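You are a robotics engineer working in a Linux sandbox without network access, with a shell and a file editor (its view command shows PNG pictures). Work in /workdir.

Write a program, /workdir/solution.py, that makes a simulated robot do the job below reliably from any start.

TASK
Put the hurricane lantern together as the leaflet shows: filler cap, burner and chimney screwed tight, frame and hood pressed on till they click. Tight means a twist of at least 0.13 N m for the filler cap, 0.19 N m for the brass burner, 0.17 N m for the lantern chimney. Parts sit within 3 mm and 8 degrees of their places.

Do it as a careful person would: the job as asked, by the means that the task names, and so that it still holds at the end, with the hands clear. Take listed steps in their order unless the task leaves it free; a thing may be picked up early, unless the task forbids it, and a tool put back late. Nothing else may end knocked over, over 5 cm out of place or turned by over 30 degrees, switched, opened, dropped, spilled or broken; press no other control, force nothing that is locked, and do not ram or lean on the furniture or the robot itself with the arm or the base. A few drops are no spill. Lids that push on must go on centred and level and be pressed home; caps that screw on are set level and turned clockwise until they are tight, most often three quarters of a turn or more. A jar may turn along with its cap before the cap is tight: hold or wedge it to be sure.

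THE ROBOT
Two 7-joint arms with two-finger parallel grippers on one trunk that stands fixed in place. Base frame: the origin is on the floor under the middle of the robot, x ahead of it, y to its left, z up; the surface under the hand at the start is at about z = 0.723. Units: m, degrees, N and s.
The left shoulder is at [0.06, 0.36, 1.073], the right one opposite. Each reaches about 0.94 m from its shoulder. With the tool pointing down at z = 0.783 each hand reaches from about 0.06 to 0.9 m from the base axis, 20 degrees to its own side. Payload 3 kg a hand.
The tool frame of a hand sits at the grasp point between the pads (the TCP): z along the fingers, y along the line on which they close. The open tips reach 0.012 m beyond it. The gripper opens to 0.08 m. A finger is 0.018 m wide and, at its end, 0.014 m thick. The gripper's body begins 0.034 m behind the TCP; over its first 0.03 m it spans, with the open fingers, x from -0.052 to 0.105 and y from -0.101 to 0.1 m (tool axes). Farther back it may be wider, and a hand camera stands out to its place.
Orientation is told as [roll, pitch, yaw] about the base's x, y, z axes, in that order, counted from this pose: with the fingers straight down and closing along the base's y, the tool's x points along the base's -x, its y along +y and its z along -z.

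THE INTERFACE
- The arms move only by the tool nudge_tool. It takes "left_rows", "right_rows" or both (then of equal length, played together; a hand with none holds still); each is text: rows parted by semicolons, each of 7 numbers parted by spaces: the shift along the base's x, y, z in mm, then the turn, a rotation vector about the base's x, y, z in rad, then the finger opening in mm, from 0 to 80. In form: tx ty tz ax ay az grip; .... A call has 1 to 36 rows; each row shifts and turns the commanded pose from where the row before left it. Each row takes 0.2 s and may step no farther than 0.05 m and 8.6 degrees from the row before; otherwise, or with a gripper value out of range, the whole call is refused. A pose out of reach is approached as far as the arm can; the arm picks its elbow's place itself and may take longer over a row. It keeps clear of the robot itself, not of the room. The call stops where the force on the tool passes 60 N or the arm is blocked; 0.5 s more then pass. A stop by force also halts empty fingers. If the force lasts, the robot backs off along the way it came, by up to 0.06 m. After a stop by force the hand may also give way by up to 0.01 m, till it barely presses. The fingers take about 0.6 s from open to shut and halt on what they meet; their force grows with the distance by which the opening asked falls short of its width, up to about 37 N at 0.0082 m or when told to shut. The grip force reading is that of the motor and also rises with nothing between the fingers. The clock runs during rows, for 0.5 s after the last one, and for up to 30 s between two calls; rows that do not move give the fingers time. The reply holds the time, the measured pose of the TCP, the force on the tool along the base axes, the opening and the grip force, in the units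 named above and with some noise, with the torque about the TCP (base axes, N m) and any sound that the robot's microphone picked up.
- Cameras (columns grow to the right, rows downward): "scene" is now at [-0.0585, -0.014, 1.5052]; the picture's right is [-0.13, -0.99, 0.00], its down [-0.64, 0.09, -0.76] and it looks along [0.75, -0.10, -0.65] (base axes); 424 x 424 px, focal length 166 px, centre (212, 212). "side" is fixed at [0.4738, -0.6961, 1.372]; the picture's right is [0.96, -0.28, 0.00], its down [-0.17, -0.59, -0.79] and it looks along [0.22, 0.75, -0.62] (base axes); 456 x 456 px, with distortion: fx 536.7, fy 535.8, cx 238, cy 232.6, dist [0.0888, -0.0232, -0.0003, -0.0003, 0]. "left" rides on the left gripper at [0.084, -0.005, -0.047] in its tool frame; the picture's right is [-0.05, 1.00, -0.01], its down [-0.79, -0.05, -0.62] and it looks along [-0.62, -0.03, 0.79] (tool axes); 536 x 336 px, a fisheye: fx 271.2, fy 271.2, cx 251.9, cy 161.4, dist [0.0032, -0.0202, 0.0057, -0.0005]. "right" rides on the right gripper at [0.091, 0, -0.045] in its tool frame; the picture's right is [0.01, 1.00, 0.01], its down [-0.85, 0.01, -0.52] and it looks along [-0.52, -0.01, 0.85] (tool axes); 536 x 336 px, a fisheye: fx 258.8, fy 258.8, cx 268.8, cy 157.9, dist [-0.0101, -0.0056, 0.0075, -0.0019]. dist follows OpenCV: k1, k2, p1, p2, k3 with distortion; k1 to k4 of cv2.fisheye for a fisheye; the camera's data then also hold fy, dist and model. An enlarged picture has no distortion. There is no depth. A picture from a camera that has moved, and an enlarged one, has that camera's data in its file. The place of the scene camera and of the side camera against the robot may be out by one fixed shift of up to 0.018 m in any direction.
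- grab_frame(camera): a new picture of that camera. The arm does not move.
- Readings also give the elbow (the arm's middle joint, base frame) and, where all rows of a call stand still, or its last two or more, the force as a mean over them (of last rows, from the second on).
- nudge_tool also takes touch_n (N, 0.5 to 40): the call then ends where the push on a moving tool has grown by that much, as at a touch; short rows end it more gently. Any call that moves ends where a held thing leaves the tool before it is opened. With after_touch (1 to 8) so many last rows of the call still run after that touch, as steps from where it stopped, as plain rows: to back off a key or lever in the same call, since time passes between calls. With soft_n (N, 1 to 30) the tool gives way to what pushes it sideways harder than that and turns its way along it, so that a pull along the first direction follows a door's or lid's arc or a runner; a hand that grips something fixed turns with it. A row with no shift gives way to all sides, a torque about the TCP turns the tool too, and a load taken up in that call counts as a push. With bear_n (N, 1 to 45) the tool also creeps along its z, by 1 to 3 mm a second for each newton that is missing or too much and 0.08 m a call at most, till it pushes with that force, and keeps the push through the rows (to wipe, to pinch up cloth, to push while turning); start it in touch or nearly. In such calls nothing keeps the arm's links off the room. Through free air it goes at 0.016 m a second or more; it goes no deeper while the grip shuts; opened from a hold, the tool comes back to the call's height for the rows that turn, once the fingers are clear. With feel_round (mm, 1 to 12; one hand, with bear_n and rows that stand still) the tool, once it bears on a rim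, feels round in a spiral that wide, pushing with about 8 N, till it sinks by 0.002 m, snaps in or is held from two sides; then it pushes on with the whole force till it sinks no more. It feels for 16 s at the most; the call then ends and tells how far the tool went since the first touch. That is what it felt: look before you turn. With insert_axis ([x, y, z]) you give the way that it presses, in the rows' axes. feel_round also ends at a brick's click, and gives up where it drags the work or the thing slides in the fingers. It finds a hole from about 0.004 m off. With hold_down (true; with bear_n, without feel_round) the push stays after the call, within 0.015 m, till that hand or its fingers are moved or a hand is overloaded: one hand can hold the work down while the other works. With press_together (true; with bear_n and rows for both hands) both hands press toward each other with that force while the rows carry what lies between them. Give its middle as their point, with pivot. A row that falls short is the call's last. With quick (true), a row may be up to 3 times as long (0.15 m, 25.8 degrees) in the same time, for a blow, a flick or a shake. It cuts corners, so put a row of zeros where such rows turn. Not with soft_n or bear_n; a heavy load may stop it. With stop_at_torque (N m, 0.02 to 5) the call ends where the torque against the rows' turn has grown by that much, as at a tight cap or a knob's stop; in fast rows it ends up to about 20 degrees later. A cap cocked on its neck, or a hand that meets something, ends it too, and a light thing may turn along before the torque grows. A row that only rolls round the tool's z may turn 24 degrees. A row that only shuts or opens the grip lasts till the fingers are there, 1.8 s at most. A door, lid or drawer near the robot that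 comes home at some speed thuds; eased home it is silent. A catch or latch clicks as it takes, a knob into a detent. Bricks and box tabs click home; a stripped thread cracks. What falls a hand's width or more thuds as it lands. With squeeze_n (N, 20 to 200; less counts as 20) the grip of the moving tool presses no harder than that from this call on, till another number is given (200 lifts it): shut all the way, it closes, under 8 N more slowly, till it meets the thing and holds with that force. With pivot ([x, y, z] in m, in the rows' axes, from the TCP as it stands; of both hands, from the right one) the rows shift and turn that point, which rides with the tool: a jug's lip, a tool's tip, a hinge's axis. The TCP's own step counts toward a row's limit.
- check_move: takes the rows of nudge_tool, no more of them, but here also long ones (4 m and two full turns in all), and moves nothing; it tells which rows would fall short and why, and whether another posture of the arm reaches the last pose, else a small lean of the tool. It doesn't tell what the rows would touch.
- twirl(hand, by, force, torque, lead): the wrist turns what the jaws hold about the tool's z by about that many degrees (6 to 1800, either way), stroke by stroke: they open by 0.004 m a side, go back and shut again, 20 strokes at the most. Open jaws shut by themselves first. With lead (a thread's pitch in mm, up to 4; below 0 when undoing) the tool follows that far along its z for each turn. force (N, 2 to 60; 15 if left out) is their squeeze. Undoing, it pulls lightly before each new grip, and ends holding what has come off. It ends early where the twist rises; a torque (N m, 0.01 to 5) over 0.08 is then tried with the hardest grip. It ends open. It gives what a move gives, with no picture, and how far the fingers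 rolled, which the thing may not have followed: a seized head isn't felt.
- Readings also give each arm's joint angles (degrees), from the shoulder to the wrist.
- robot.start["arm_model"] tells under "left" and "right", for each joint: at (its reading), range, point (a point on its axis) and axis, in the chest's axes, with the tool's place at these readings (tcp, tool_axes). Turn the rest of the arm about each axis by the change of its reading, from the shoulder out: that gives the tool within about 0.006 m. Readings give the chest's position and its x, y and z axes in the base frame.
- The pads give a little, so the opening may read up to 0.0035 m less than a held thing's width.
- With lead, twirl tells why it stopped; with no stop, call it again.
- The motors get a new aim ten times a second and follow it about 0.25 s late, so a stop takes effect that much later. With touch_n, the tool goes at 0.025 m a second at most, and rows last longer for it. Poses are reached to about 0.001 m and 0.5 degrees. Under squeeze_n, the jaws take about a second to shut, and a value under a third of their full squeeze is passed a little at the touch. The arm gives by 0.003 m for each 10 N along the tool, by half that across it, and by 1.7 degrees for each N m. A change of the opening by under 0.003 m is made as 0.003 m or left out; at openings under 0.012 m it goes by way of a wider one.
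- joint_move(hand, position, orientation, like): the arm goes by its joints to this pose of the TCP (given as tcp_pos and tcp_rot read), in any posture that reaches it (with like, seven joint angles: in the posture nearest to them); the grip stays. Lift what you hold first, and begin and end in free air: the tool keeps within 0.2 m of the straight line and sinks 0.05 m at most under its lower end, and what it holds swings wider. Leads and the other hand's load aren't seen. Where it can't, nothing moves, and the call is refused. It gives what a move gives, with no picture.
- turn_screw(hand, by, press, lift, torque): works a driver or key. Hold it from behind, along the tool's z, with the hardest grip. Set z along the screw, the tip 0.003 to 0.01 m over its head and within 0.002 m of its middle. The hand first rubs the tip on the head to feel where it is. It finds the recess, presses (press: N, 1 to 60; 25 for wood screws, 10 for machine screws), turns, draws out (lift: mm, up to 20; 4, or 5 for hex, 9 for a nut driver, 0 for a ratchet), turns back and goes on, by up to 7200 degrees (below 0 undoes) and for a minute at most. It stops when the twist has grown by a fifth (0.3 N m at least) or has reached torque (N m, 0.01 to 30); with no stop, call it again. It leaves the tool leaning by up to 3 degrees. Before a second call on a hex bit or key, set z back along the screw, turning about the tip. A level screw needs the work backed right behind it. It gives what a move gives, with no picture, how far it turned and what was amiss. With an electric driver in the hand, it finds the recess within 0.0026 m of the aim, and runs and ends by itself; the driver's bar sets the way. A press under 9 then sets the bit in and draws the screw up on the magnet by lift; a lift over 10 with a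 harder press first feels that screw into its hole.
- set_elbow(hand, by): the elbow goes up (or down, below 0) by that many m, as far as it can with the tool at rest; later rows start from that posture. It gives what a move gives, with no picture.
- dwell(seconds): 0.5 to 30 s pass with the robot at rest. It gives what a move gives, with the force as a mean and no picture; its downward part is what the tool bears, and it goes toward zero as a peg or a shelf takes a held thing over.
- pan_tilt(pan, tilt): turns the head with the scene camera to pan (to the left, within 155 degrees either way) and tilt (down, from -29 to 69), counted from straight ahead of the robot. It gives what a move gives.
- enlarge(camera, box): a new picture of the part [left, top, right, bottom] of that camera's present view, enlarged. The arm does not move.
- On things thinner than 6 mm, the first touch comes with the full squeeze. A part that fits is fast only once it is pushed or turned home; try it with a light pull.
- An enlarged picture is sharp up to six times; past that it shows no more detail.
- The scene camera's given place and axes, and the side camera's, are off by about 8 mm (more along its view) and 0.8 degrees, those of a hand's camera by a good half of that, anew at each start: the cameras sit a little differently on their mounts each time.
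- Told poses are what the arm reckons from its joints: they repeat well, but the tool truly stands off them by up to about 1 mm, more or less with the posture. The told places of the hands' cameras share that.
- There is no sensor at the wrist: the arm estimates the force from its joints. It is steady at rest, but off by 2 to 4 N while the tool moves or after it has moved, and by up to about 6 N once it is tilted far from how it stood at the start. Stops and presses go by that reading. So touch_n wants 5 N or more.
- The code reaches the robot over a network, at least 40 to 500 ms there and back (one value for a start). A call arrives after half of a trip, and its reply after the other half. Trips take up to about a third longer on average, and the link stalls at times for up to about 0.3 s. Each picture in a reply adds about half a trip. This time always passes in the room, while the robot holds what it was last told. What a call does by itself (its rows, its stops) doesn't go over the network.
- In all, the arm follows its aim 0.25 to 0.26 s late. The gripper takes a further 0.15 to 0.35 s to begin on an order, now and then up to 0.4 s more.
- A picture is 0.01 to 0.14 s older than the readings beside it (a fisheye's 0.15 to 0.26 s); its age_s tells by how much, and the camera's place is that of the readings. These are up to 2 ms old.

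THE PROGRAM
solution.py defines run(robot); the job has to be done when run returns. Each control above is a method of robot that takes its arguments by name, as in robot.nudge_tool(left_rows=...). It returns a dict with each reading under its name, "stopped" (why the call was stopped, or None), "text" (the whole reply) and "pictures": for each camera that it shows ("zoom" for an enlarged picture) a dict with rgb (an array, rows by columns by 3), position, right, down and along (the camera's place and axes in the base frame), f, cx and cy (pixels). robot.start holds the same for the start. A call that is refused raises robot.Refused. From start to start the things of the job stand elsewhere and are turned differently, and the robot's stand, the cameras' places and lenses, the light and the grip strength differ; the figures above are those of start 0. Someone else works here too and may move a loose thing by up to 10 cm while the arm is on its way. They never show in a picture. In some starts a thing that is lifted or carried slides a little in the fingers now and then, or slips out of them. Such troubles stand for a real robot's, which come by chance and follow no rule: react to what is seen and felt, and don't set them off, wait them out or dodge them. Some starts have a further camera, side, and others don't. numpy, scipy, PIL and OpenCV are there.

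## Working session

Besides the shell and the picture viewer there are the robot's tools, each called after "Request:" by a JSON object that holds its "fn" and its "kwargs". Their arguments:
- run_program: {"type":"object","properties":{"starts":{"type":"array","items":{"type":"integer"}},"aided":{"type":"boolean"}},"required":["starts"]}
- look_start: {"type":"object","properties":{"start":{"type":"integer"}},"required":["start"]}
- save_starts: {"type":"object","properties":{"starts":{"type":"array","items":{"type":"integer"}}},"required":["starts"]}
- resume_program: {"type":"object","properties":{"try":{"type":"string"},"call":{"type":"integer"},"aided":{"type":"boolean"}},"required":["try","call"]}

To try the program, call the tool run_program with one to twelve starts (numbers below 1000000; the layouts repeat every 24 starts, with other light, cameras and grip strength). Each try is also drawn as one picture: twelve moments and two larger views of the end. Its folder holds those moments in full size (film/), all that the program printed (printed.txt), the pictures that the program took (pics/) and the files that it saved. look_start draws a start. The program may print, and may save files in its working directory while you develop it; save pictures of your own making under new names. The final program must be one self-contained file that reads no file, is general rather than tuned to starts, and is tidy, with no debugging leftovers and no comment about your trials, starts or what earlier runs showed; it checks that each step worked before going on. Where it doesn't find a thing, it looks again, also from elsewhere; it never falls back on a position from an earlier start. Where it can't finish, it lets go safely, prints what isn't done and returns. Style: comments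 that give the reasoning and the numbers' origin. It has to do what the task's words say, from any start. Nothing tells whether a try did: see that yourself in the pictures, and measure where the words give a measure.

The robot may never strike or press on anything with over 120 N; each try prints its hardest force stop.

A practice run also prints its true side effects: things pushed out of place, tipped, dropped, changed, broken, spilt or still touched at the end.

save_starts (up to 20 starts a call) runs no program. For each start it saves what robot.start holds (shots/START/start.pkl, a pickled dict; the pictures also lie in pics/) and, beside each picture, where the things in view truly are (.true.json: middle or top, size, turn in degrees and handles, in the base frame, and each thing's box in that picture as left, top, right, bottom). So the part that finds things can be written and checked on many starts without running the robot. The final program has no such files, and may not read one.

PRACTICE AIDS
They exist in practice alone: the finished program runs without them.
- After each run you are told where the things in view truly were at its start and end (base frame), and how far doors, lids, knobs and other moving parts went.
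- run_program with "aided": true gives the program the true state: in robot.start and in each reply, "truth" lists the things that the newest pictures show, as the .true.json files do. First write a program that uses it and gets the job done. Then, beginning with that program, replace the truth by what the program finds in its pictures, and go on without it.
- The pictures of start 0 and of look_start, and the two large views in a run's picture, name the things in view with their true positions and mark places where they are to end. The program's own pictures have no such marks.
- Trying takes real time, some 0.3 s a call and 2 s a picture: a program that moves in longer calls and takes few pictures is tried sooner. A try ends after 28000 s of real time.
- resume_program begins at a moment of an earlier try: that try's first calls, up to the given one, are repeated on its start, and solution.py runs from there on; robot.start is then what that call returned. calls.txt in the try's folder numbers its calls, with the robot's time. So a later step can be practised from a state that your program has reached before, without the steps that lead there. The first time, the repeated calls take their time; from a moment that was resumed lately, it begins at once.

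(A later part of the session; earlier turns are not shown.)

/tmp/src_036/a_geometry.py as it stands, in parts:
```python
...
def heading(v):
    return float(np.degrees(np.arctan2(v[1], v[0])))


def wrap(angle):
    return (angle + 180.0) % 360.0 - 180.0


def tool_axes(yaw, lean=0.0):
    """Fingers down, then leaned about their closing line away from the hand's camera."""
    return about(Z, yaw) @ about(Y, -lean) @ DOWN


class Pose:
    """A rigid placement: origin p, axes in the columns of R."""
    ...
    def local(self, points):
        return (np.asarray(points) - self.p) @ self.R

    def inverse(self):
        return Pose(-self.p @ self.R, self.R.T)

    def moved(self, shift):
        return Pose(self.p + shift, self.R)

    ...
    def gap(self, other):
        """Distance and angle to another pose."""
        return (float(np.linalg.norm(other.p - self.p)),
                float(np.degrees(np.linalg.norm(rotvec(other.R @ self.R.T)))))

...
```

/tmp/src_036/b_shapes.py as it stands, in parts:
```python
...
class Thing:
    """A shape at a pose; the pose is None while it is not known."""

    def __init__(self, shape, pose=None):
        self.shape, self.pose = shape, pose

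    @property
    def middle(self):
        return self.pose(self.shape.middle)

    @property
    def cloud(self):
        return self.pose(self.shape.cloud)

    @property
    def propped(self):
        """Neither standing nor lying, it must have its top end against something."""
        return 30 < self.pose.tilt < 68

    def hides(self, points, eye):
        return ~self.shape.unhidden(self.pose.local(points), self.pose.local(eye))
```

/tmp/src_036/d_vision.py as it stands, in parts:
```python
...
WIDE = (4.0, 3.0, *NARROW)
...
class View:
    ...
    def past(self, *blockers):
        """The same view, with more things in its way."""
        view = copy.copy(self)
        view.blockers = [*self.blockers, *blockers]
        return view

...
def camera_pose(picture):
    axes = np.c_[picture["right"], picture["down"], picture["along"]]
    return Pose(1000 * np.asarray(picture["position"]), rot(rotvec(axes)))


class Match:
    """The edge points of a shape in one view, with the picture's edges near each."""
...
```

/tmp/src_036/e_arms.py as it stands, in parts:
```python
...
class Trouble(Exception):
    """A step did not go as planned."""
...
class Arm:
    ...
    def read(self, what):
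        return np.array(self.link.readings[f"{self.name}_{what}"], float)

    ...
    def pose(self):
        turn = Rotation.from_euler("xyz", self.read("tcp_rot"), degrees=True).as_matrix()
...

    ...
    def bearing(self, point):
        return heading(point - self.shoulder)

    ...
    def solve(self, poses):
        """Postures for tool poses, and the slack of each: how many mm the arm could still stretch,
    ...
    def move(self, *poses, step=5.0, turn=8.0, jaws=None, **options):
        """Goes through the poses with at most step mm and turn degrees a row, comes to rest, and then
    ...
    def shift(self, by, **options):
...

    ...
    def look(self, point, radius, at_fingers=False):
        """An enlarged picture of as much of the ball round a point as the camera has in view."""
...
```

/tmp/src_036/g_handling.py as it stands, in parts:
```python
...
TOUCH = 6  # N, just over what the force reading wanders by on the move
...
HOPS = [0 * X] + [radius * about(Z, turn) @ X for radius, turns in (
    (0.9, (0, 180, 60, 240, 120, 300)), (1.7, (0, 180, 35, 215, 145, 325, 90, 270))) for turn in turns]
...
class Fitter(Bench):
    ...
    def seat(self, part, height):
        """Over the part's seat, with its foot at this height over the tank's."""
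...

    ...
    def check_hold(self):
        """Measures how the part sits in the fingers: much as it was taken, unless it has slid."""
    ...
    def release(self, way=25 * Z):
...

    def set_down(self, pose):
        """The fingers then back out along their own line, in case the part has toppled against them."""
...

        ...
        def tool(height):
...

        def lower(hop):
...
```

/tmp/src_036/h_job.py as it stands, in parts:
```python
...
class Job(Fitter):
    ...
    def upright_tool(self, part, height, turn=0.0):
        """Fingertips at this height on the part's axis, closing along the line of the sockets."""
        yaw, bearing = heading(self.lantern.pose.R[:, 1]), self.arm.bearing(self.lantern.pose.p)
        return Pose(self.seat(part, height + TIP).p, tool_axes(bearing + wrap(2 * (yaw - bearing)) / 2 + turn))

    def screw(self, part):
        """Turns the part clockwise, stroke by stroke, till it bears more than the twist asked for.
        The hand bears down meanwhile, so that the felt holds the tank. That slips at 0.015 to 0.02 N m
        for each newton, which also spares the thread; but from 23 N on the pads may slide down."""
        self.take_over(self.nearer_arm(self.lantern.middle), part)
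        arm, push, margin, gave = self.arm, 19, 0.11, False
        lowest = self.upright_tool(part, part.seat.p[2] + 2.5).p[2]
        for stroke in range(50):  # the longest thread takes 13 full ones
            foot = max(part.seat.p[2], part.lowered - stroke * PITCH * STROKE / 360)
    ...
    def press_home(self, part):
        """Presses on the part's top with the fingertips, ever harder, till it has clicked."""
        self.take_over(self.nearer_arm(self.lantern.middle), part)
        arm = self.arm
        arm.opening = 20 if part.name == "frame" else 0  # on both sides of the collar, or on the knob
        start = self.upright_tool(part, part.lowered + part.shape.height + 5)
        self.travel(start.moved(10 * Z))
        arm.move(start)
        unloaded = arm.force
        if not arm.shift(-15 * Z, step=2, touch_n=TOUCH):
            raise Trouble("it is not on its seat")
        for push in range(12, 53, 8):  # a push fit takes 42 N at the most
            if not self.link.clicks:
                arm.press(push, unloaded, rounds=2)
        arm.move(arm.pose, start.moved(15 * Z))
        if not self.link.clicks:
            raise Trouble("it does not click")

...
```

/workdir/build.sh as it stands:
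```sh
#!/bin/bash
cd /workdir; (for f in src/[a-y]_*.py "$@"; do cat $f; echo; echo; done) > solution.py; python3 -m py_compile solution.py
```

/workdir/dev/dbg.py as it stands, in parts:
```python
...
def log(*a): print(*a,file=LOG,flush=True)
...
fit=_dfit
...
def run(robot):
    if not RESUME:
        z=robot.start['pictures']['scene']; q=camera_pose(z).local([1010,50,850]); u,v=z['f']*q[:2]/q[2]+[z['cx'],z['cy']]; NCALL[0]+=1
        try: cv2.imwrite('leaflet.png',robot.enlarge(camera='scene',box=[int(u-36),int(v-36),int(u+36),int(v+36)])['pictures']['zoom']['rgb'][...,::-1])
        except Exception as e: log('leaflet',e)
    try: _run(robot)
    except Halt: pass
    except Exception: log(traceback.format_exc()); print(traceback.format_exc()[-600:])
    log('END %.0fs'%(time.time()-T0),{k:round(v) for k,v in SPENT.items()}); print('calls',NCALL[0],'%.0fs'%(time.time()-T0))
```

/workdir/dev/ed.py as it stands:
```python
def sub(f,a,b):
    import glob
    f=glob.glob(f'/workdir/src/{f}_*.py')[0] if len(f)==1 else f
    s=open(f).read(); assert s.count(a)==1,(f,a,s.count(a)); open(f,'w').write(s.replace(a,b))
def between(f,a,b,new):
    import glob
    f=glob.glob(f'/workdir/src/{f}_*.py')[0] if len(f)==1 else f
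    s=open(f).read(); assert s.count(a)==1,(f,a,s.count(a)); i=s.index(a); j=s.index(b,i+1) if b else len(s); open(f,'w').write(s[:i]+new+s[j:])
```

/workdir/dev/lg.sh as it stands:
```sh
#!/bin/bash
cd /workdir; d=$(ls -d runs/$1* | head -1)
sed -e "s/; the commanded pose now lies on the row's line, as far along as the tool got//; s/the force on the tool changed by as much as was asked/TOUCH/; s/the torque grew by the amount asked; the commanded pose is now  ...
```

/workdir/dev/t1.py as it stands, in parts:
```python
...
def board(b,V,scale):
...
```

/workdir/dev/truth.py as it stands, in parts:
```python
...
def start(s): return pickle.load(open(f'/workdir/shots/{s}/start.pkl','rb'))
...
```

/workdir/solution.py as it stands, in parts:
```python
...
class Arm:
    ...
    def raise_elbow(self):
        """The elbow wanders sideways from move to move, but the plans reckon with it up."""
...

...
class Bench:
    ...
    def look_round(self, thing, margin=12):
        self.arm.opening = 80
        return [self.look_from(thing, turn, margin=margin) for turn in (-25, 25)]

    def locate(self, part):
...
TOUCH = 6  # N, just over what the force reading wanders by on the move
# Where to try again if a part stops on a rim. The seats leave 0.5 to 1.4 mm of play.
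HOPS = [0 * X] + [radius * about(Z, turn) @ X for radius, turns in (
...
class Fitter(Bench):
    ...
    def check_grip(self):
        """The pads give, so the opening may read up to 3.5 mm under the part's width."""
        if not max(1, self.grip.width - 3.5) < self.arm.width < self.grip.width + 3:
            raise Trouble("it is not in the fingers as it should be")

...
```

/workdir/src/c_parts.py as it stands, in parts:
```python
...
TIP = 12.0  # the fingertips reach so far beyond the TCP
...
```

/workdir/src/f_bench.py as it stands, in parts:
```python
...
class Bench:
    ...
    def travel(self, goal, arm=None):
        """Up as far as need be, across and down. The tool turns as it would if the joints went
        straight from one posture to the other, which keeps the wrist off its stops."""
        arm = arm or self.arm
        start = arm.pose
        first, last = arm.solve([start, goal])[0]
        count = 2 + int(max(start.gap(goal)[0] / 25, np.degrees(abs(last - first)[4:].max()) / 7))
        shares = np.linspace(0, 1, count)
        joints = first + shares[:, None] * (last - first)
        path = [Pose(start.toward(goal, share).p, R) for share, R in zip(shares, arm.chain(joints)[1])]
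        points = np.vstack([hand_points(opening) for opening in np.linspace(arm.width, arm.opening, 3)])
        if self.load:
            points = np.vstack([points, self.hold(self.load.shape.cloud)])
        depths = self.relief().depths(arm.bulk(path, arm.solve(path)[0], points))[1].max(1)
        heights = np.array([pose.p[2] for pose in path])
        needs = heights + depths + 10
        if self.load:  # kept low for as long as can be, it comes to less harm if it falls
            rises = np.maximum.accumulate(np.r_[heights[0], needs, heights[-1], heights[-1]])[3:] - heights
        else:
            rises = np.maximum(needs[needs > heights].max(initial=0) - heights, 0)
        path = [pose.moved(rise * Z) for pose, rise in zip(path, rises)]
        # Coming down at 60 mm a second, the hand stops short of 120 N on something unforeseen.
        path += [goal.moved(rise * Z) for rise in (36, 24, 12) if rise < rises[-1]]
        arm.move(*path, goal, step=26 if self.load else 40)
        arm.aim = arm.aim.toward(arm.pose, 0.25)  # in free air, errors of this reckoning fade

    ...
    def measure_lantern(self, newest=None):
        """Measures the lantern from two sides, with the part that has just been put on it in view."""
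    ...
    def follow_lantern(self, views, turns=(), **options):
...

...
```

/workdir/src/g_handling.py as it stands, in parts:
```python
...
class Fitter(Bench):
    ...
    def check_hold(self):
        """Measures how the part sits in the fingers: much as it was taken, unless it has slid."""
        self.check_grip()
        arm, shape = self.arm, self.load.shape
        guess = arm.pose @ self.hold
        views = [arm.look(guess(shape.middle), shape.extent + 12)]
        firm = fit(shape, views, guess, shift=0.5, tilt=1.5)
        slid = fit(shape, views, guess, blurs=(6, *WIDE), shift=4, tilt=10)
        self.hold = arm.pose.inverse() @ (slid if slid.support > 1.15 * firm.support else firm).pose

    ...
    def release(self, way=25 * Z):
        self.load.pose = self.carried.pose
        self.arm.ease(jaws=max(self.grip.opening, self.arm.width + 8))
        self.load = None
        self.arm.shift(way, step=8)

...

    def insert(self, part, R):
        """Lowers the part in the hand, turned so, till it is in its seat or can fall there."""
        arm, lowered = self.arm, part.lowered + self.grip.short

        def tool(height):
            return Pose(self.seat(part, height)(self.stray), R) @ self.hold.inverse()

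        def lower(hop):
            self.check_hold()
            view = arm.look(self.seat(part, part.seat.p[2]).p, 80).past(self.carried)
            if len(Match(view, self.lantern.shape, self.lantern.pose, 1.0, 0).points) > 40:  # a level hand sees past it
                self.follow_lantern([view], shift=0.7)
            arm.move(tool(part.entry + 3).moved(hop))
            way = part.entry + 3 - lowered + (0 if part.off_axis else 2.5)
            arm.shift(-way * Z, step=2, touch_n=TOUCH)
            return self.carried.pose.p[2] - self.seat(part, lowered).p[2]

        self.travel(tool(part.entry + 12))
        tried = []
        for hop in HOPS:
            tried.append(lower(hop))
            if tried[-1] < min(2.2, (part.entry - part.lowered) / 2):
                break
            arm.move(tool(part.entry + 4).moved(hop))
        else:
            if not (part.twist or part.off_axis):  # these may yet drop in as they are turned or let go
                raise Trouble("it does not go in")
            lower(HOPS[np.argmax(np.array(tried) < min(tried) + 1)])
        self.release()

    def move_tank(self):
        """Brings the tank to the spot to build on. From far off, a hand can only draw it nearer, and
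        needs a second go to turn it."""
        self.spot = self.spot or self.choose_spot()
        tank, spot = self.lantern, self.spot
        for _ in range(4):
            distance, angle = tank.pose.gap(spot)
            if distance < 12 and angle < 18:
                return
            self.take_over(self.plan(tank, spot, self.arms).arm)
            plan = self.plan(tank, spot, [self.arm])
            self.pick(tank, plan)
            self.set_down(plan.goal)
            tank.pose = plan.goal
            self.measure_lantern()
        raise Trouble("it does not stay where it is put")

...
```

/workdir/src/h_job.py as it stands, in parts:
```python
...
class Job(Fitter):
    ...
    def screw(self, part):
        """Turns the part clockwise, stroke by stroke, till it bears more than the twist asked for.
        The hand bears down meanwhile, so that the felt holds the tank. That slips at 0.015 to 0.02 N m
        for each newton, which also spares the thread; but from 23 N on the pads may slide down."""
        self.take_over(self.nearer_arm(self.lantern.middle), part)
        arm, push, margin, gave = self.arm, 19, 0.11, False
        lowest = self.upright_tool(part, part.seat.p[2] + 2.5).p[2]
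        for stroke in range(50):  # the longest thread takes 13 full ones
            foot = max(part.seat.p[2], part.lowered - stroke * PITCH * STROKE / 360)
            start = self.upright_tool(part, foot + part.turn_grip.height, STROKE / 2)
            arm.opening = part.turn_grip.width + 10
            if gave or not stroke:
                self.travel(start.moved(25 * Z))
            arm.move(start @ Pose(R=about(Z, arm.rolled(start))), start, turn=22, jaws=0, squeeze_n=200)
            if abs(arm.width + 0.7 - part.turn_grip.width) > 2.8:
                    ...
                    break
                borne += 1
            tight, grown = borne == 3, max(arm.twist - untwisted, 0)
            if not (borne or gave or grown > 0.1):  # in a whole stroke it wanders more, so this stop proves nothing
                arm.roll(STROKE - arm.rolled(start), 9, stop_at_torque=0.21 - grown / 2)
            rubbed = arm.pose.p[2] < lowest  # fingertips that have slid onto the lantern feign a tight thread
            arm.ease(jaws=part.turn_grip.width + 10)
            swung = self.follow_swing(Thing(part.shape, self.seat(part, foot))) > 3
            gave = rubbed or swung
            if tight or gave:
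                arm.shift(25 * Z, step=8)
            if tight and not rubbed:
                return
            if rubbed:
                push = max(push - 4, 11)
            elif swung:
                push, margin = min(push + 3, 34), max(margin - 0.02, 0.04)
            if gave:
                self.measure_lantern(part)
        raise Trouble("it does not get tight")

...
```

```bash
cd /workdir/dev && cp -r ../src /tmp/src_037 && python3 - <<'E'
from ed import *
between('g','''        firm = fit(shape, views, guess, shift=0.5, tilt=1.5)''','''    @property
    def carried''','''        # Each account of it has to fit the picture so much better as it is farther fetched.
        accounts = [(fit(shape, views, guess.moved(-slide * Z), shift=(0.5, 0.5, 0.5 + slide / 4), tilt=1.5),
                     1.07 if slide else 1.0) for slide in (0, 3, 6, 9)]

        def best():
            return max(accounts, key=lambda account: account[0].support / account[1])[0].pose

        accounts.append((fit(shape, views, best(), blurs=(6, *WIDE), shift=4, tilt=10), 1.13))
        self.hold = arm.pose.inverse() @ best()

''')
between('g','''        def lower(hop):''','''    def move_tank''','''        def lower(hop):
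            self.check_hold()
            view = arm.look(self.seat(part, part.seat.p[2]).p, 80).past(self.carried)
            in_view = len(Match(view, self.lantern.shape, self.lantern.pose, 1.0, 0).points) > 40
            with contextlib.suppress(Trouble if tried else ()):  # a thread that has caught lifts the lantern
                if in_view:  # a level hand sees past it
                    self.follow_lantern([view], shift=0.7)
            arm.move(tool(part.entry + 3).moved(hop))
            way = part.entry + 3 - lowered + (0 if part.off_axis else 2.5)
            arm.shift(-way * Z, step=2, touch_n=TOUCH)
            tried.append(self.carried.pose.p[2] - self.seat(part, lowered).p[2])
            return self.lantern.pose

        self.travel(tool(part.entry + 12))
        tried, first = [], None  # how much too high the part has stopped each time
        for hop in HOPS:
            stand = lower(hop)
            first = first or stand
            if tried[-1] < min(4.5, (part.entry - part.lowered) / 2 + 0.7):  # a touch comes 0.7 mm early
                break
            if stand.gap(first)[0] > 6:
                raise Trouble("it pushes the lantern about")
            arm.move(tool(part.entry + 4).moved(hop))
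        else:
            if not (part.twist or part.off_axis):  # these may yet drop in as they are turned or let go
                raise Trouble("it does not go in")
            lower(HOPS[np.argmax(np.array(tried) < min(tried) + 1)])
        self.release()

''')
between('g','''        if self.load:
            arm.shift(10 * Z)''','''        self.load = None
        arm.ease''','''        if self.load and arm.width > 1:
            try:
                arm.shift(10 * Z)
                self.set_down(self.origin)
            except Trouble:  # then down where it is
                if self.load:
                    drop = self.carried.cloud[:, 2].min() - self.board.pose.p[2]
                    self.load = None
                    arm.shift(-drop * Z, touch_n=TOUCH + 2)
''')
sub('h','''part.lowered + part.shape.height + 5)''','''part.lowered + part.shape.height + 8)''')
sub('h','''arm.shift(-15 * Z, step=2, touch_n=TOUCH)''','''arm.shift(-18 * Z, step=2, touch_n=TOUCH)''')
between('h','''        """Fingertips at this height on the part's axis''','''    def screw''','''        """Fingertips at this height on the part's axis, closing along the line of the sockets.
        Of the two ways round, this is the one nearer the middle of the wrist's range, 40 degrees clockwise."""
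        yaw, easiest = heading(self.lantern.pose.R[:, 1]), self.arm.bearing(self.lantern.pose.p) - 40
        return Pose(self.seat(part, height + TIP).p, tool_axes(easiest + wrap(2 * (yaw - easiest)) / 2 + turn))

''')
sub('f','''        first, last = arm.solve([start, goal])[0]
''','''        first, last = arm.solve([start, goal])[0]
        first[6] += 2 * np.pi * round((arm.read("joint angles")[6] - np.degrees(first[6])) / 360)  # at which stop
''')
E
sed -n 18,62p ../src/h_job.py >/dev/null; cat ../src/b_shapes.py
```

```text
# --------------------------------------------------------------------------------------
# Shapes. Every part is a set of turned bodies, so its outline and its creases can be
# worked out for any point of view.
# --------------------------------------------------------------------------------------

class Lathe:
    """A body of revolution. The profile (radius, height, is a visible crease) runs
    anticlockwise round the material."""

    def __init__(self, colour, profile, pose=Pose()):
        self.colour, self.pose = colour, pose
        self.profile = np.array(profile, float)
        self.r, self.z = self.profile[:, 0], self.profile[:, 1]
        self.crease = self.profile[:, 2] > 0
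        self.dr, self.dz = np.diff(self.r), np.diff(self.z)
        self.length = np.hypot(self.dr, self.dz)
        self.nr, self.nz = self.dz / self.length, -self.dr / self.length
        self.offset = self.nr * self.r[:-1] + self.nz * self.z[:-1]

    def placed(self, pose):
        return Lathe(self.colour, self.profile, pose @ self.pose)

    def scaled(self, scale):
        return Lathe(self.colour, self.profile * [scale, scale, 1], Pose(scale * self.pose.p, self.pose.R))

    def edges(self, eye, spacing):
        """Points and tangents of the outline and of the creases that face the eye."""
        e = self.pose.local(eye)
        rho, phi = np.hypot(e[0], e[1]) + 1e-9, np.arctan2(e[1], e[0])
        bias = self.nz * e[2] - self.offset
        last = len(self.length) - 1

        counts = np.rint(2 * np.pi * self.r / spacing).astype(int)
        ring = np.repeat(np.arange(len(counts)), counts)
        turn = 2 * np.pi * (np.arange(len(ring)) - (np.cumsum(counts) - counts)[ring]) / counts[ring]
        before, after = np.maximum(ring - 1, 0), np.minimum(ring, last)
        seen_before = (self.nr[before] * rho * np.cos(turn) + bias[before] > 0) & (ring > 0)
        seen_after = (self.nr[after] * rho * np.cos(turn) + bias[after] > 0) & (ring <= last)
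        convex = self.dr[before] * self.dz[after] - self.dz[before] * self.dr[after] > 0
        keep = np.where(self.crease[ring], seen_before | seen_after, convex & (seen_before != seen_after))
        ring, turn = ring[keep], turn[keep] + phi
        points = [np.c_[self.r[ring] * np.cos(turn), self.r[ring] * np.sin(turn), self.z[ring]]]
        tangents = [np.c_[-np.sin(turn), np.cos(turn), 0 * turn]]

        grazed = np.abs(bias) < np.abs(self.nr) * rho
        counts = np.rint(self.length / spacing).astype(int) * grazed
        side = np.repeat(np.arange(len(counts)), counts)
        along = (np.arange(len(side)) - (np.cumsum(counts) - counts)[side] + 0.5) / counts[side]
        r, z = self.r[side] + along * self.dr[side], self.z[side] + along * self.dz[side]
        for sign in (-1, 1):
            turn = phi + sign * np.arccos(-bias[side] / (self.nr[side] * rho))
            points.append(np.c_[r * np.cos(turn), r * np.sin(turn), z])
            tangents.append(unit(np.c_[self.dr[side] * np.cos(turn), self.dr[side] * np.sin(turn), self.dz[side]]))
        return self.pose(np.vstack(points)), np.vstack(tangents) @ self.pose.R.T

    def hides(self, points, eye):
        """Which points have this body between them and the eye (rays against cones)."""
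        p = self.pose.local(points)
        d = unit(self.pose.local(eye) - p)
        px, py, pz, dx, dy, dz = (v[:, None] for v in (*p.T, *d.T))
        k, w = self.nr ** 2, self.offset - self.nz * pz
        a = k * (dx * dx + dy * dy) - (self.nz * dz) ** 2 + 1e-12
        b = k * (px * dx + py * dy) + w * self.nz * dz
        root = np.sqrt(np.maximum(b * b - a * (k * (px * px + py * py) - w * w), 0))
        hidden = np.zeros(len(p), bool)
        for t in ((-b - root) / a, (-b + root) / a):
            r, z = np.hypot(px + t * dx, py + t * dy) - self.r[:-1], pz + t * dz - self.z[:-1]
            along = (r * self.dr + z * self.dz) / self.length ** 2
            on_face = (np.abs(r * self.nr + z * self.nz) < 0.01) & (along >= 0) & (along <= 1)
            hidden |= (on_face & (t > 0.5)).any(1)
        return hidden

    def surface(self, spacing):
        """Evenly spread points of the surface."""
        points = []
        for j, length in enumerate(self.length):
            for along in np.linspace(0, 1, 2 + int(length / spacing))[min(j, 1):]:
                r, z = self.r[j] + along * self.dr[j], self.z[j] + along * self.dz[j]
                turn = np.linspace(0, 2 * np.pi, max(4, int(2 * np.pi * r / spacing)), endpoint=False)
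                points.append(np.c_[r * np.cos(turn), r * np.sin(turn), np.full(len(turn), z)])
        return self.pose(np.vstack(points))


def ring(colour, inner, outer, low, high, pose=Pose()):
    return Lathe(colour, [(inner, low, 1), (outer, low, 1), (outer, high, 1), (inner, high, 1), (inner, low, 0)], pose)


def tube(colour, radius, path):
    """A bent tube as a chain of cylinders."""
    path = np.array(path, float)
    return [Lathe(colour, [(radius, 0, 0), (radius, np.linalg.norm(b - a), 0)], Pose(a, swing(Z, b - a)))
            for a, b in zip(path, path[1:])]


class Lines:
    """Bare straight edges, for things that are not turned."""
    colour = "clear"

    def __init__(self, lines):
        self.lines = np.array(lines, float)

    def edges(self, eye=None, spacing=None):
        first, run = self.lines[:, :1], np.diff(self.lines, axis=1)
        points = first + np.linspace(0.08, 0.92, 12)[:, None] * run
        return points.reshape(-1, 3), unit(run[:, 0]).repeat(12, 0)

    def surface(self, spacing):
        return self.edges()[0]


class Shape:
    """A rigid thing's form. Its origin is the middle of its foot, with z up along its axis.
    Riders sit on it with play: they take up room and hide its edges, but tell nothing of its pose."""

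    def __init__(self, bodies, is_round=True, riders=()):
        self.bodies, self.is_round, self.riders = bodies, is_round, riders
        surfaces = [body.surface(3.0) for body in bodies]
        self.cloud = np.vstack(surfaces)
        self.height = self.cloud[:, 2].max()
        self.middle = self.height / 2 * Z
        self.radius = np.hypot(self.cloud[:, 0], self.cloud[:, 1]).max()
        self.extent = np.linalg.norm(self.cloud - self.middle, axis=1).max()
        # Its most telling colour, and a dozen points that have it.
        colours = [body.colour for body in bodies]
        self.colour = next((colour for colour in ("blue", "brass") if colour in colours), "plain")
        swatch = np.vstack([points for points, colour in zip(surfaces, colours) if self.colour in (colour, "plain")])
        self.swatch = swatch[np.random.default_rng(0).choice(len(swatch), 12)]

    def scaled(self, scale):
        return Shape([body.scaled(scale) for body in self.bodies], self.is_round)

    def joined(self, other, pose, firmly=True):
        added = [body.placed(pose) for body in other.bodies]
        return Shape(self.bodies + added, self.is_round, [*self.riders, *(() if firmly else added)])

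    def core(self):
        """The bodies on its axis, which look the same however it is turned."""
        return Shape([body for body in self.bodies if np.hypot(*body.pose.p[:2]) < 5])

    def rest(self, R):
        """From the point of the ground under its middle to its origin, when it rests turned so."""
        return np.r_[-(R @ self.middle)[:2], -(self.cloud @ R[2]).min()]

    def unhidden(self, points, eye):
        seen = np.ones(len(points), bool)
        for body in self.bodies:
            if body.colour != "clear":
                seen[seen] = ~body.hides(points[seen], eye)
        return seen

    def edges(self, eye, spacing):
        edges = [body.edges(eye, spacing) for body in self.bodies if body not in self.riders]
        points, tangents = map(np.vstack, zip(*edges))
        seen = self.unhidden(points, eye)
        return points[seen], tangents[seen]


class Thing:
    """A shape at a pose; the pose is None while it is not known."""

    def __init__(self, shape, pose=None):
        self.shape, self.pose = shape, pose

    @property
    def middle(self):
        return self.pose(self.shape.middle)

    @property
    def cloud(self):
        return self.pose(self.shape.cloud)

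    @property
    def propped(self):
        """Neither standing nor lying, it must have its top end against something."""
        return 30 < self.pose.tilt < 68

    def hides(self, points, eye):
        return ~self.shape.unhidden(self.pose.local(points), self.pose.local(eye))
```

```bash
cd /workdir/dev && python3 - <<'E'
from ed import *
between('g','''    def insert(self, part, R):''','''    def move_tank''','''    def over_seat(self, R, height, hop=0 * X):
        """The tool's pose that holds the part over its seat, turned so and with its foot at this height."""
        return Pose(self.seat(self.load, height)(self.stray) + hop, R) @ self.hold.inverse()

    def lower(self, R, hop, again=True):
        """Takes aim and lowers the part in the hand till it touches. Tells how much too soon that was."""
        arm, part = self.arm, self.load
        self.check_hold()
        view = arm.look(self.seat(part, part.seat.p[2]).p, 80).past(self.carried)
        if len(Match(view, self.lantern.shape, self.lantern.pose, 1.0, 0).points) > 40:  # a level hand sees past it
            with contextlib.suppress(Trouble if again else ()):  # a thread that has caught lifts the lantern
                self.follow_lantern([view], shift=0.7)
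        lowered = part.lowered + self.grip.short
        arm.move(self.over_seat(R, part.entry + 3, hop))
        arm.move(self.over_seat(R, lowered - (0 if part.off_axis else 2.5), hop), step=2, touch_n=TOUCH)
        return self.carried.pose.p[2] - self.seat(part, lowered).p[2]

    def insert(self, part, R):
        """Lowers the part in the hand, turned so, till it is in its seat or can fall there."""
        self.travel(self.over_seat(R, part.entry + 12))
        stops, stands = [], []
        for hop in HOPS:
            stops.append(self.lower(R, hop, again=bool(stops)))
            if stops[-1] < min(4.5, (part.entry - part.lowered) / 2 + 0.7):  # a touch tends to come 0.7 mm early
                break
            stands.append(self.lantern.pose.p[:2])
            if np.linalg.norm(stands[-1] - stands[0]) > 6:
                raise Trouble("it pushes the lantern about")
            self.arm.move(self.over_seat(R, part.entry + 4, hop))
        else:
            if not (part.twist or part.off_axis):  # these may yet drop in as they are turned or let go
                raise Trouble("it does not go in")
            self.lower(R, HOPS[np.argmax(np.array(stops) < min(stops) + 1)])
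        self.release()

''')
sub('h','''        for each newton, which also spares the thread; but from 23 N on the pads may slide down."""''','''        for each newton, which also spares the thread; but from 15 to 23 N on the pads may slide down.
        Where they are too slippery for the torque reading to prove it, the felt is the gauge: a thread
        that has swung the pressed-down lantern round three times is tight."""''')
sub('h','''        arm, push, margin, gave = self.arm, 19, 0.11, False
''','''        arm, push, margin, gave, swings = self.arm, 19, 0.11, False, 0
''')
between('h','''            gave = rubbed or swung
''','''        raise Trouble("it does not get tight")''','''            gave = rubbed or swung
            swings += swung and not rubbed
            if tight or gave:
                arm.shift(25 * Z, step=8)
            if (tight and not rubbed) or swings == 3:
                return
            if gave:
                push, margin = max(push - 4, 9) if rubbed else push + 3, max(margin - 0.02, 0.04)
                self.measure_lantern(part)
''')
sub('dbg.py','''    if not RESUME:
        z=robot.start['pictures']['scene']; q=camera_pose(z).local([1010,50,850]); u,v=z['f']*q[:2]/q[2]+[z['cx'],z['cy']]; NCALL[0]+=1
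        try: cv2.imwrite('leaflet.png',robot.enlarge(camera='scene',box=[int(u-36),int(v-36),int(u+36),int(v+36)])['pictures']['zoom']['rgb'][...,::-1])
        except Exception as e: log('leaflet',e)
''','')
E
cd /workdir; dev/lg.sh 037_start84 | awk '/>> pick guard/{f=1} f' | head -40 | cut -c1-170; for s in 79 89; do dev/lg.sh 037_start$s | grep -B12 -m1 "TROUBLE locate" | cut -c1-170; done
```

```text
>> pick guard (1103s)
<< plan right lean 30 cost 1.0 w3 from tilt 0 T:guard [862, -41, 753] y123 t0 z[728, 779]
 #406 travel t773/1.6 r [833.8 -13.4 798.2] [-0.2 -30.2 45.1] F[-0.3 1.5 0.8] Mz-0.11 w18.0 
 fit pick guard [861.7 -42.5 726.5] d [0. -0.9 0.1] tilt 0.2 sup 0.50 err[-0.3 -1.5 -1.6] t0
 #408 pick t775/0.8 r [834. -15.2 798.2] [0.2 -29.8 44.9] F[-1. 1.2 0.8] Mz-0.18 w18.0 
 #409 pick t777/1.0 r [834.3 -15. 785.2] [0.2 -29.8 44.9] F[-1.6 0.2 1.2] Mz-0.04 w18.0 
 #410 pick t778/1.6 r [834.3 -15. 785.3] [0.2 -29.8 44.9] F[-1.7 0.3 1.2] Mz-0.04 w1.2 
 #411 pick t780/2.5 r [834.2 -15.4 804.4] [0.2 -29.8 44.9] F[-0.4 0.7 -1.9] Mz-0.18 w1.0 
!! TROUBLE pick it is not in the fingers as it should be T:guard [863, -42, 772] y124 t0 z[746, 798]
>> let_go (1112s)
 #412 let_go t781/1.2 r [833.9 -15.1 814.7] [0.2 -29.8 44.9] F[0. 1.2 -2.2] Mz-0.23 w1.0 
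 #413 ease t783/1.5 r [834.1 -15.1 815.5] [0.2 -29.8 44.9] F[-1.9 0.3 -0.9] Mz-0.23 w8.2 
 #414 let_go t785/1.2 r [833.6 -15.1 845.9] [0.2 -29.8 44.9] F[-1.3 0.4 -0.5] Mz-0.27 w8.2 
>> survey (1115s)
 #415 travel t792/3.2 r [449.3 -420.9 1014.9] [-0.2 0.1 0.] F[-0.4 0.9 -1.5] Mz-0.09 w8.2 
 #416 travel t795/1.5 l [641.7 385. 1058.6] [-0.2 7.9 -0.1] F[-0.2 2.2 -1.7] Mz0.18 w79.9 
 #421 travel t799/1.7 l [642. 175.5 1057.7] [-0.2 7.9 -0.1] F[-0.7 1.2 0.2] Mz0.12 w79.9 
 #426 travel t804/2.2 l [449.3 419.5 1014.1] [-0.1 0.2 -0.2] F[0.8 1.1 -1.1] Mz-0.04 w79.9 
 #427 raise_elbow t805/0.9 {by: 0.2} r [449.1 -421.4 1014.5] [-0.2 0.1 -0.1] F[-1.7 0.7 0.5] Mz0.06 w8.2 [right hand out of reach, approached as far as the arm can: row 1
 #428 travel t809/1.9 r [642.8 -233.9 1059.5] [0. 8.1 -0.1] F[-1.3 0.4 -0.4] Mz-0.01 w79.9 
 #433 travel t813/2.0 r [643.4 -34.2 1058.7] [0. 8.1 -0.1] F[-1.1 1. -1.8] Mz0.0 w79.9 
 fit survey ? [728.6 165.1 727.8] d [0.6 1.1 0.3] tilt 0.0 sup 0.60 
 fit survey tank [729.5 165.5 729.3] d [0.9 0.4 1.5] tilt 0.0 yaw -79.3 sup 0.54 err[-0.5 0.5 1.3] t0
>> inspect globe (1146s)
 #438 travel t822/3.7 r [670.2 148.3 970.2] [0.1 -9.9 12.9] F[-1.5 0.7 -0.3] Mz0.0 w79.9 
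 #440 travel t825/1.9 r [704.4 109.3 970.2] [0. -10.1 63.3] F[-1.7 0.9 -0.3] Mz-0.06 w79.9 
 fit measure_lantern ? [728.6 164.5 725.5] d [-1. -1. -3.8] tilt 0.0 sup 0.61 
 fit measure_lantern tank [729.4 164.6 726.8] d [0.9 0.1 1.3] tilt 0.0 yaw -79.3 sup 0.48 err[-0.6 -0.4 -1.2] t0
 fit inspect globe [728.7 164. 788.7] d [-0.7 -0.6 0.3] tilt 0.6 sup 0.28 err[0.4 -0.2 -1.6] t0
 fit inspect globe [728.7 164. 788.7] d [-0.7 -0.6 -4.7] tilt 0.6 sup 0.28 err[0.4 -0.2 -1.6] t0
 fit inspect globe [731.4 166.8 793.8] d [1.9 2.3 -6.6] tilt 2.5 sup 0.13 err[4.9 3.4 2.5] t0
<< inspect globe high home off [-0.7 -0.6 0.3] tilt 0.6 T:tank [730, 165, 752] y-79 t0 z[728, 777] | T:globe [728, 164, 828] y-53 t0 z[790, 865]
>> find_parts (1155s)
<< find_parts guard 2 t2/0 | frame 1 t75/75 | chimney 1 t0/0 | hood 0 t0/0
>> inspect guard (1156s)
 #442 travel t831/2.8 r [670. 147.5 968.1] [0.1 -10. 13.2] F[-0.8 1.2 0.4] Mz-0.06 w79.9 
 #444 travel t835/1.7 r [703.9 108.8 967.8] [0. -10.2 63.2] F[0.2 1.2 -0.8] Mz0.0 w79.9 
 fit measure_lantern ? [728.6 164.3 725.8] d [-0.8 -0.2 -1.] tilt 0.0 sup 0.58 
 fit measure_lantern tank [729.5 164.6 726.7] d [0.8 0.2 0.9] tilt 0.0 yaw -79.4 sup 0.48 err[-0.5 -0.4 -1.3] t0
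 fit inspect guard [728.2 164. 787.1] d [-1.3 -0.6 -1.1] tilt 1.5 sup 0.09 err[-134.4 203.7 58.] t0
 fit measure_lantern tank [722.4 138.6 732.2] d [0.4 -0.1 -0.4] tilt 0.0 yaw -81.2 sup 0.66 err[-0.6 -1.4 -0.8] t0
 fit inspect wick [721.4 138.3 760.] d [-1. -0.2 -0.3] tilt 1.8 sup 0.72 err[-0.8 -0.8 -0.1] t0
 fit inspect wick [721.4 138.3 760.] d [-1. -0.2 -5.3] tilt 1.8 sup 0.72 err[-0.8 -0.8 -0.1] t0
 fit inspect wick [718.4 140.4 783.] d [-4. 1.9 10.7] tilt 0.0 sup 0.12 err[-4.6 1.4 23.] t0
<< inspect wick high home off [-1. -0.2 -0.3] tilt 1.8 T:tank [723, 140, 757] y-81 t0 z[733, 781] | T:wick [723, 139, 787] y-155 t0 z[760, 814]
 #352 assemble t715/1.3 {seconds: 0.5} 
CHECKPOINT cone call 352
>> locate cone (1066s)
 #353 travel t719/1.8 l [685.9 39.4 881.1] [0.2 0. -52.1] F[-2.1 1.2 -0.9] Mz0.13 w79.9 
 #355 travel t723/1.8 l [683.5 34.8 881.2] [-0.1 0.1 -2.5] F[0.2 -0.8 0.6] Mz0.05 w79.9 
 fit locate cone [673.2 35.9 746.9] d [-17.1 0.1 13.3] tilt 8.6 sup 0.11 err[-7.2 20. 10.2] t0
 fit locate cone [671.4 22.2 755.5] d [-5.6 -14.7 8.8] tilt 22.8 sup 0.15 err[-11.2 14.9 12.9] t0
!! TROUBLE locate it is not where it was seen T:cone [684, 17, 758] y149 t0 z[733, 783]
 fit measure_lantern tank [747. 156. 716.9] d [0.3 -0.1 -0.2] tilt 0.0 yaw -68.2 sup 0.66 err[0. 1. -0.1] t0
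 fit inspect wick [746.3 157.4 743.3] d [-0.7 1.3 -0.] tilt 1.7 sup 0.69 err[-0.2 0.9 0.3] t0
 fit inspect wick [746.3 157.4 743.3] d [-0.7 1.3 -5.] tilt 1.7 sup 0.69 err[-0.2 0.9 0.3] t0
 fit inspect wick [742.9 158.8 764.6] d [-4.1 2.8 9.3] tilt 1.1 sup 0.14 err[-3.8 2.4 21.6] t0
<< inspect wick high home off [-0.7 1.3 -0.] tilt 1.7 T:tank [747, 155, 740] y-68 t0 z[717, 763] | T:wick [747, 156, 769] y-24 t0 z[743, 794]
 #317 assemble t584/1.3 {seconds: 0.5} 
CHECKPOINT cone call 317
>> locate cone (879s)
 #318 travel t588/1.8 l [698.7 65.8 860.1] [0.1 0.1 -49.9] F[0.8 -0.2 -1.1] Mz0.12 w80.0 
 #320 travel t591/1.7 l [698.2 65.3 860.3] [-0.2 0.2 0.1] F[1. -0.7 -1.5] Mz0.1 w80.0 
 fit locate cone [698.2 67.5 726.1] d [-1.7 2.3 8.5] tilt 5.7 sup 0.05 err[23.9 12.5 6.8] t0
 fit locate cone [698. 66.3 731.5] d [0.9 0.7 5.5] tilt 7.7 sup 0.05 err[21.8 13.6 11.3] t0
!! TROUBLE locate it is not where it was seen T:cone [673, 53, 741] y12 t0 z[717, 765]
```

```bash
cd /workdir && for r in runs/03[1-7]*; do dev/lg.sh $(basename $r); done | grep -oE "^ #[0-9]+ \w+ .* w-?[0-2]\.[0-9] " | awk '{print $NF}' | sort | uniq -c | tr '\n' ' '
```

```text
    525 w0.0       2 w0.9       2 w1.0       3 w1.1       7 w1.2       5 w1.3       1 w1.4       2 w1.5       1 w1.6       3 w1.7      10 w1.8       2 w1.9       4 w2.0      10 w2.1      17 w2.2       7 w2.3      16 w2.4      28 w2.5      26 w2.6      42 w2.7      10 w2.8      19 w2.9 
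```

```bash
cd /workdir/dev && python3 - <<'E'
from ed import *
sub('g','max(1, self.grip.width - 3.5) < self.arm.width','max(EMPTY, self.grip.width - 3.5) < self.arm.width')
sub('g','if self.load and arm.width > 1:','if self.load and arm.width > EMPTY:')
sub('g','''# Where to try again if''','''EMPTY = 0.4  # shut jaws read 0; with the guard's wire sunk into their pads, about 1
# Where to try again if''')
sub('f','''        self.arm.opening = 80
        return [self.look_from''','''        self.arm.opening = 80
        self.arm.raise_elbow()
        return [self.look_from''')
E
cd .. && ./build.sh dev/dbg.py && python3 -c "
import ast;ast.parse(open('/workdir/solution.py').read())" && python3 -m pyflakes solution.py 2>/dev/null | head; df -h /workdir | tail -1
```

```text
/dev/vda        252G   14G   68G  17% /
```

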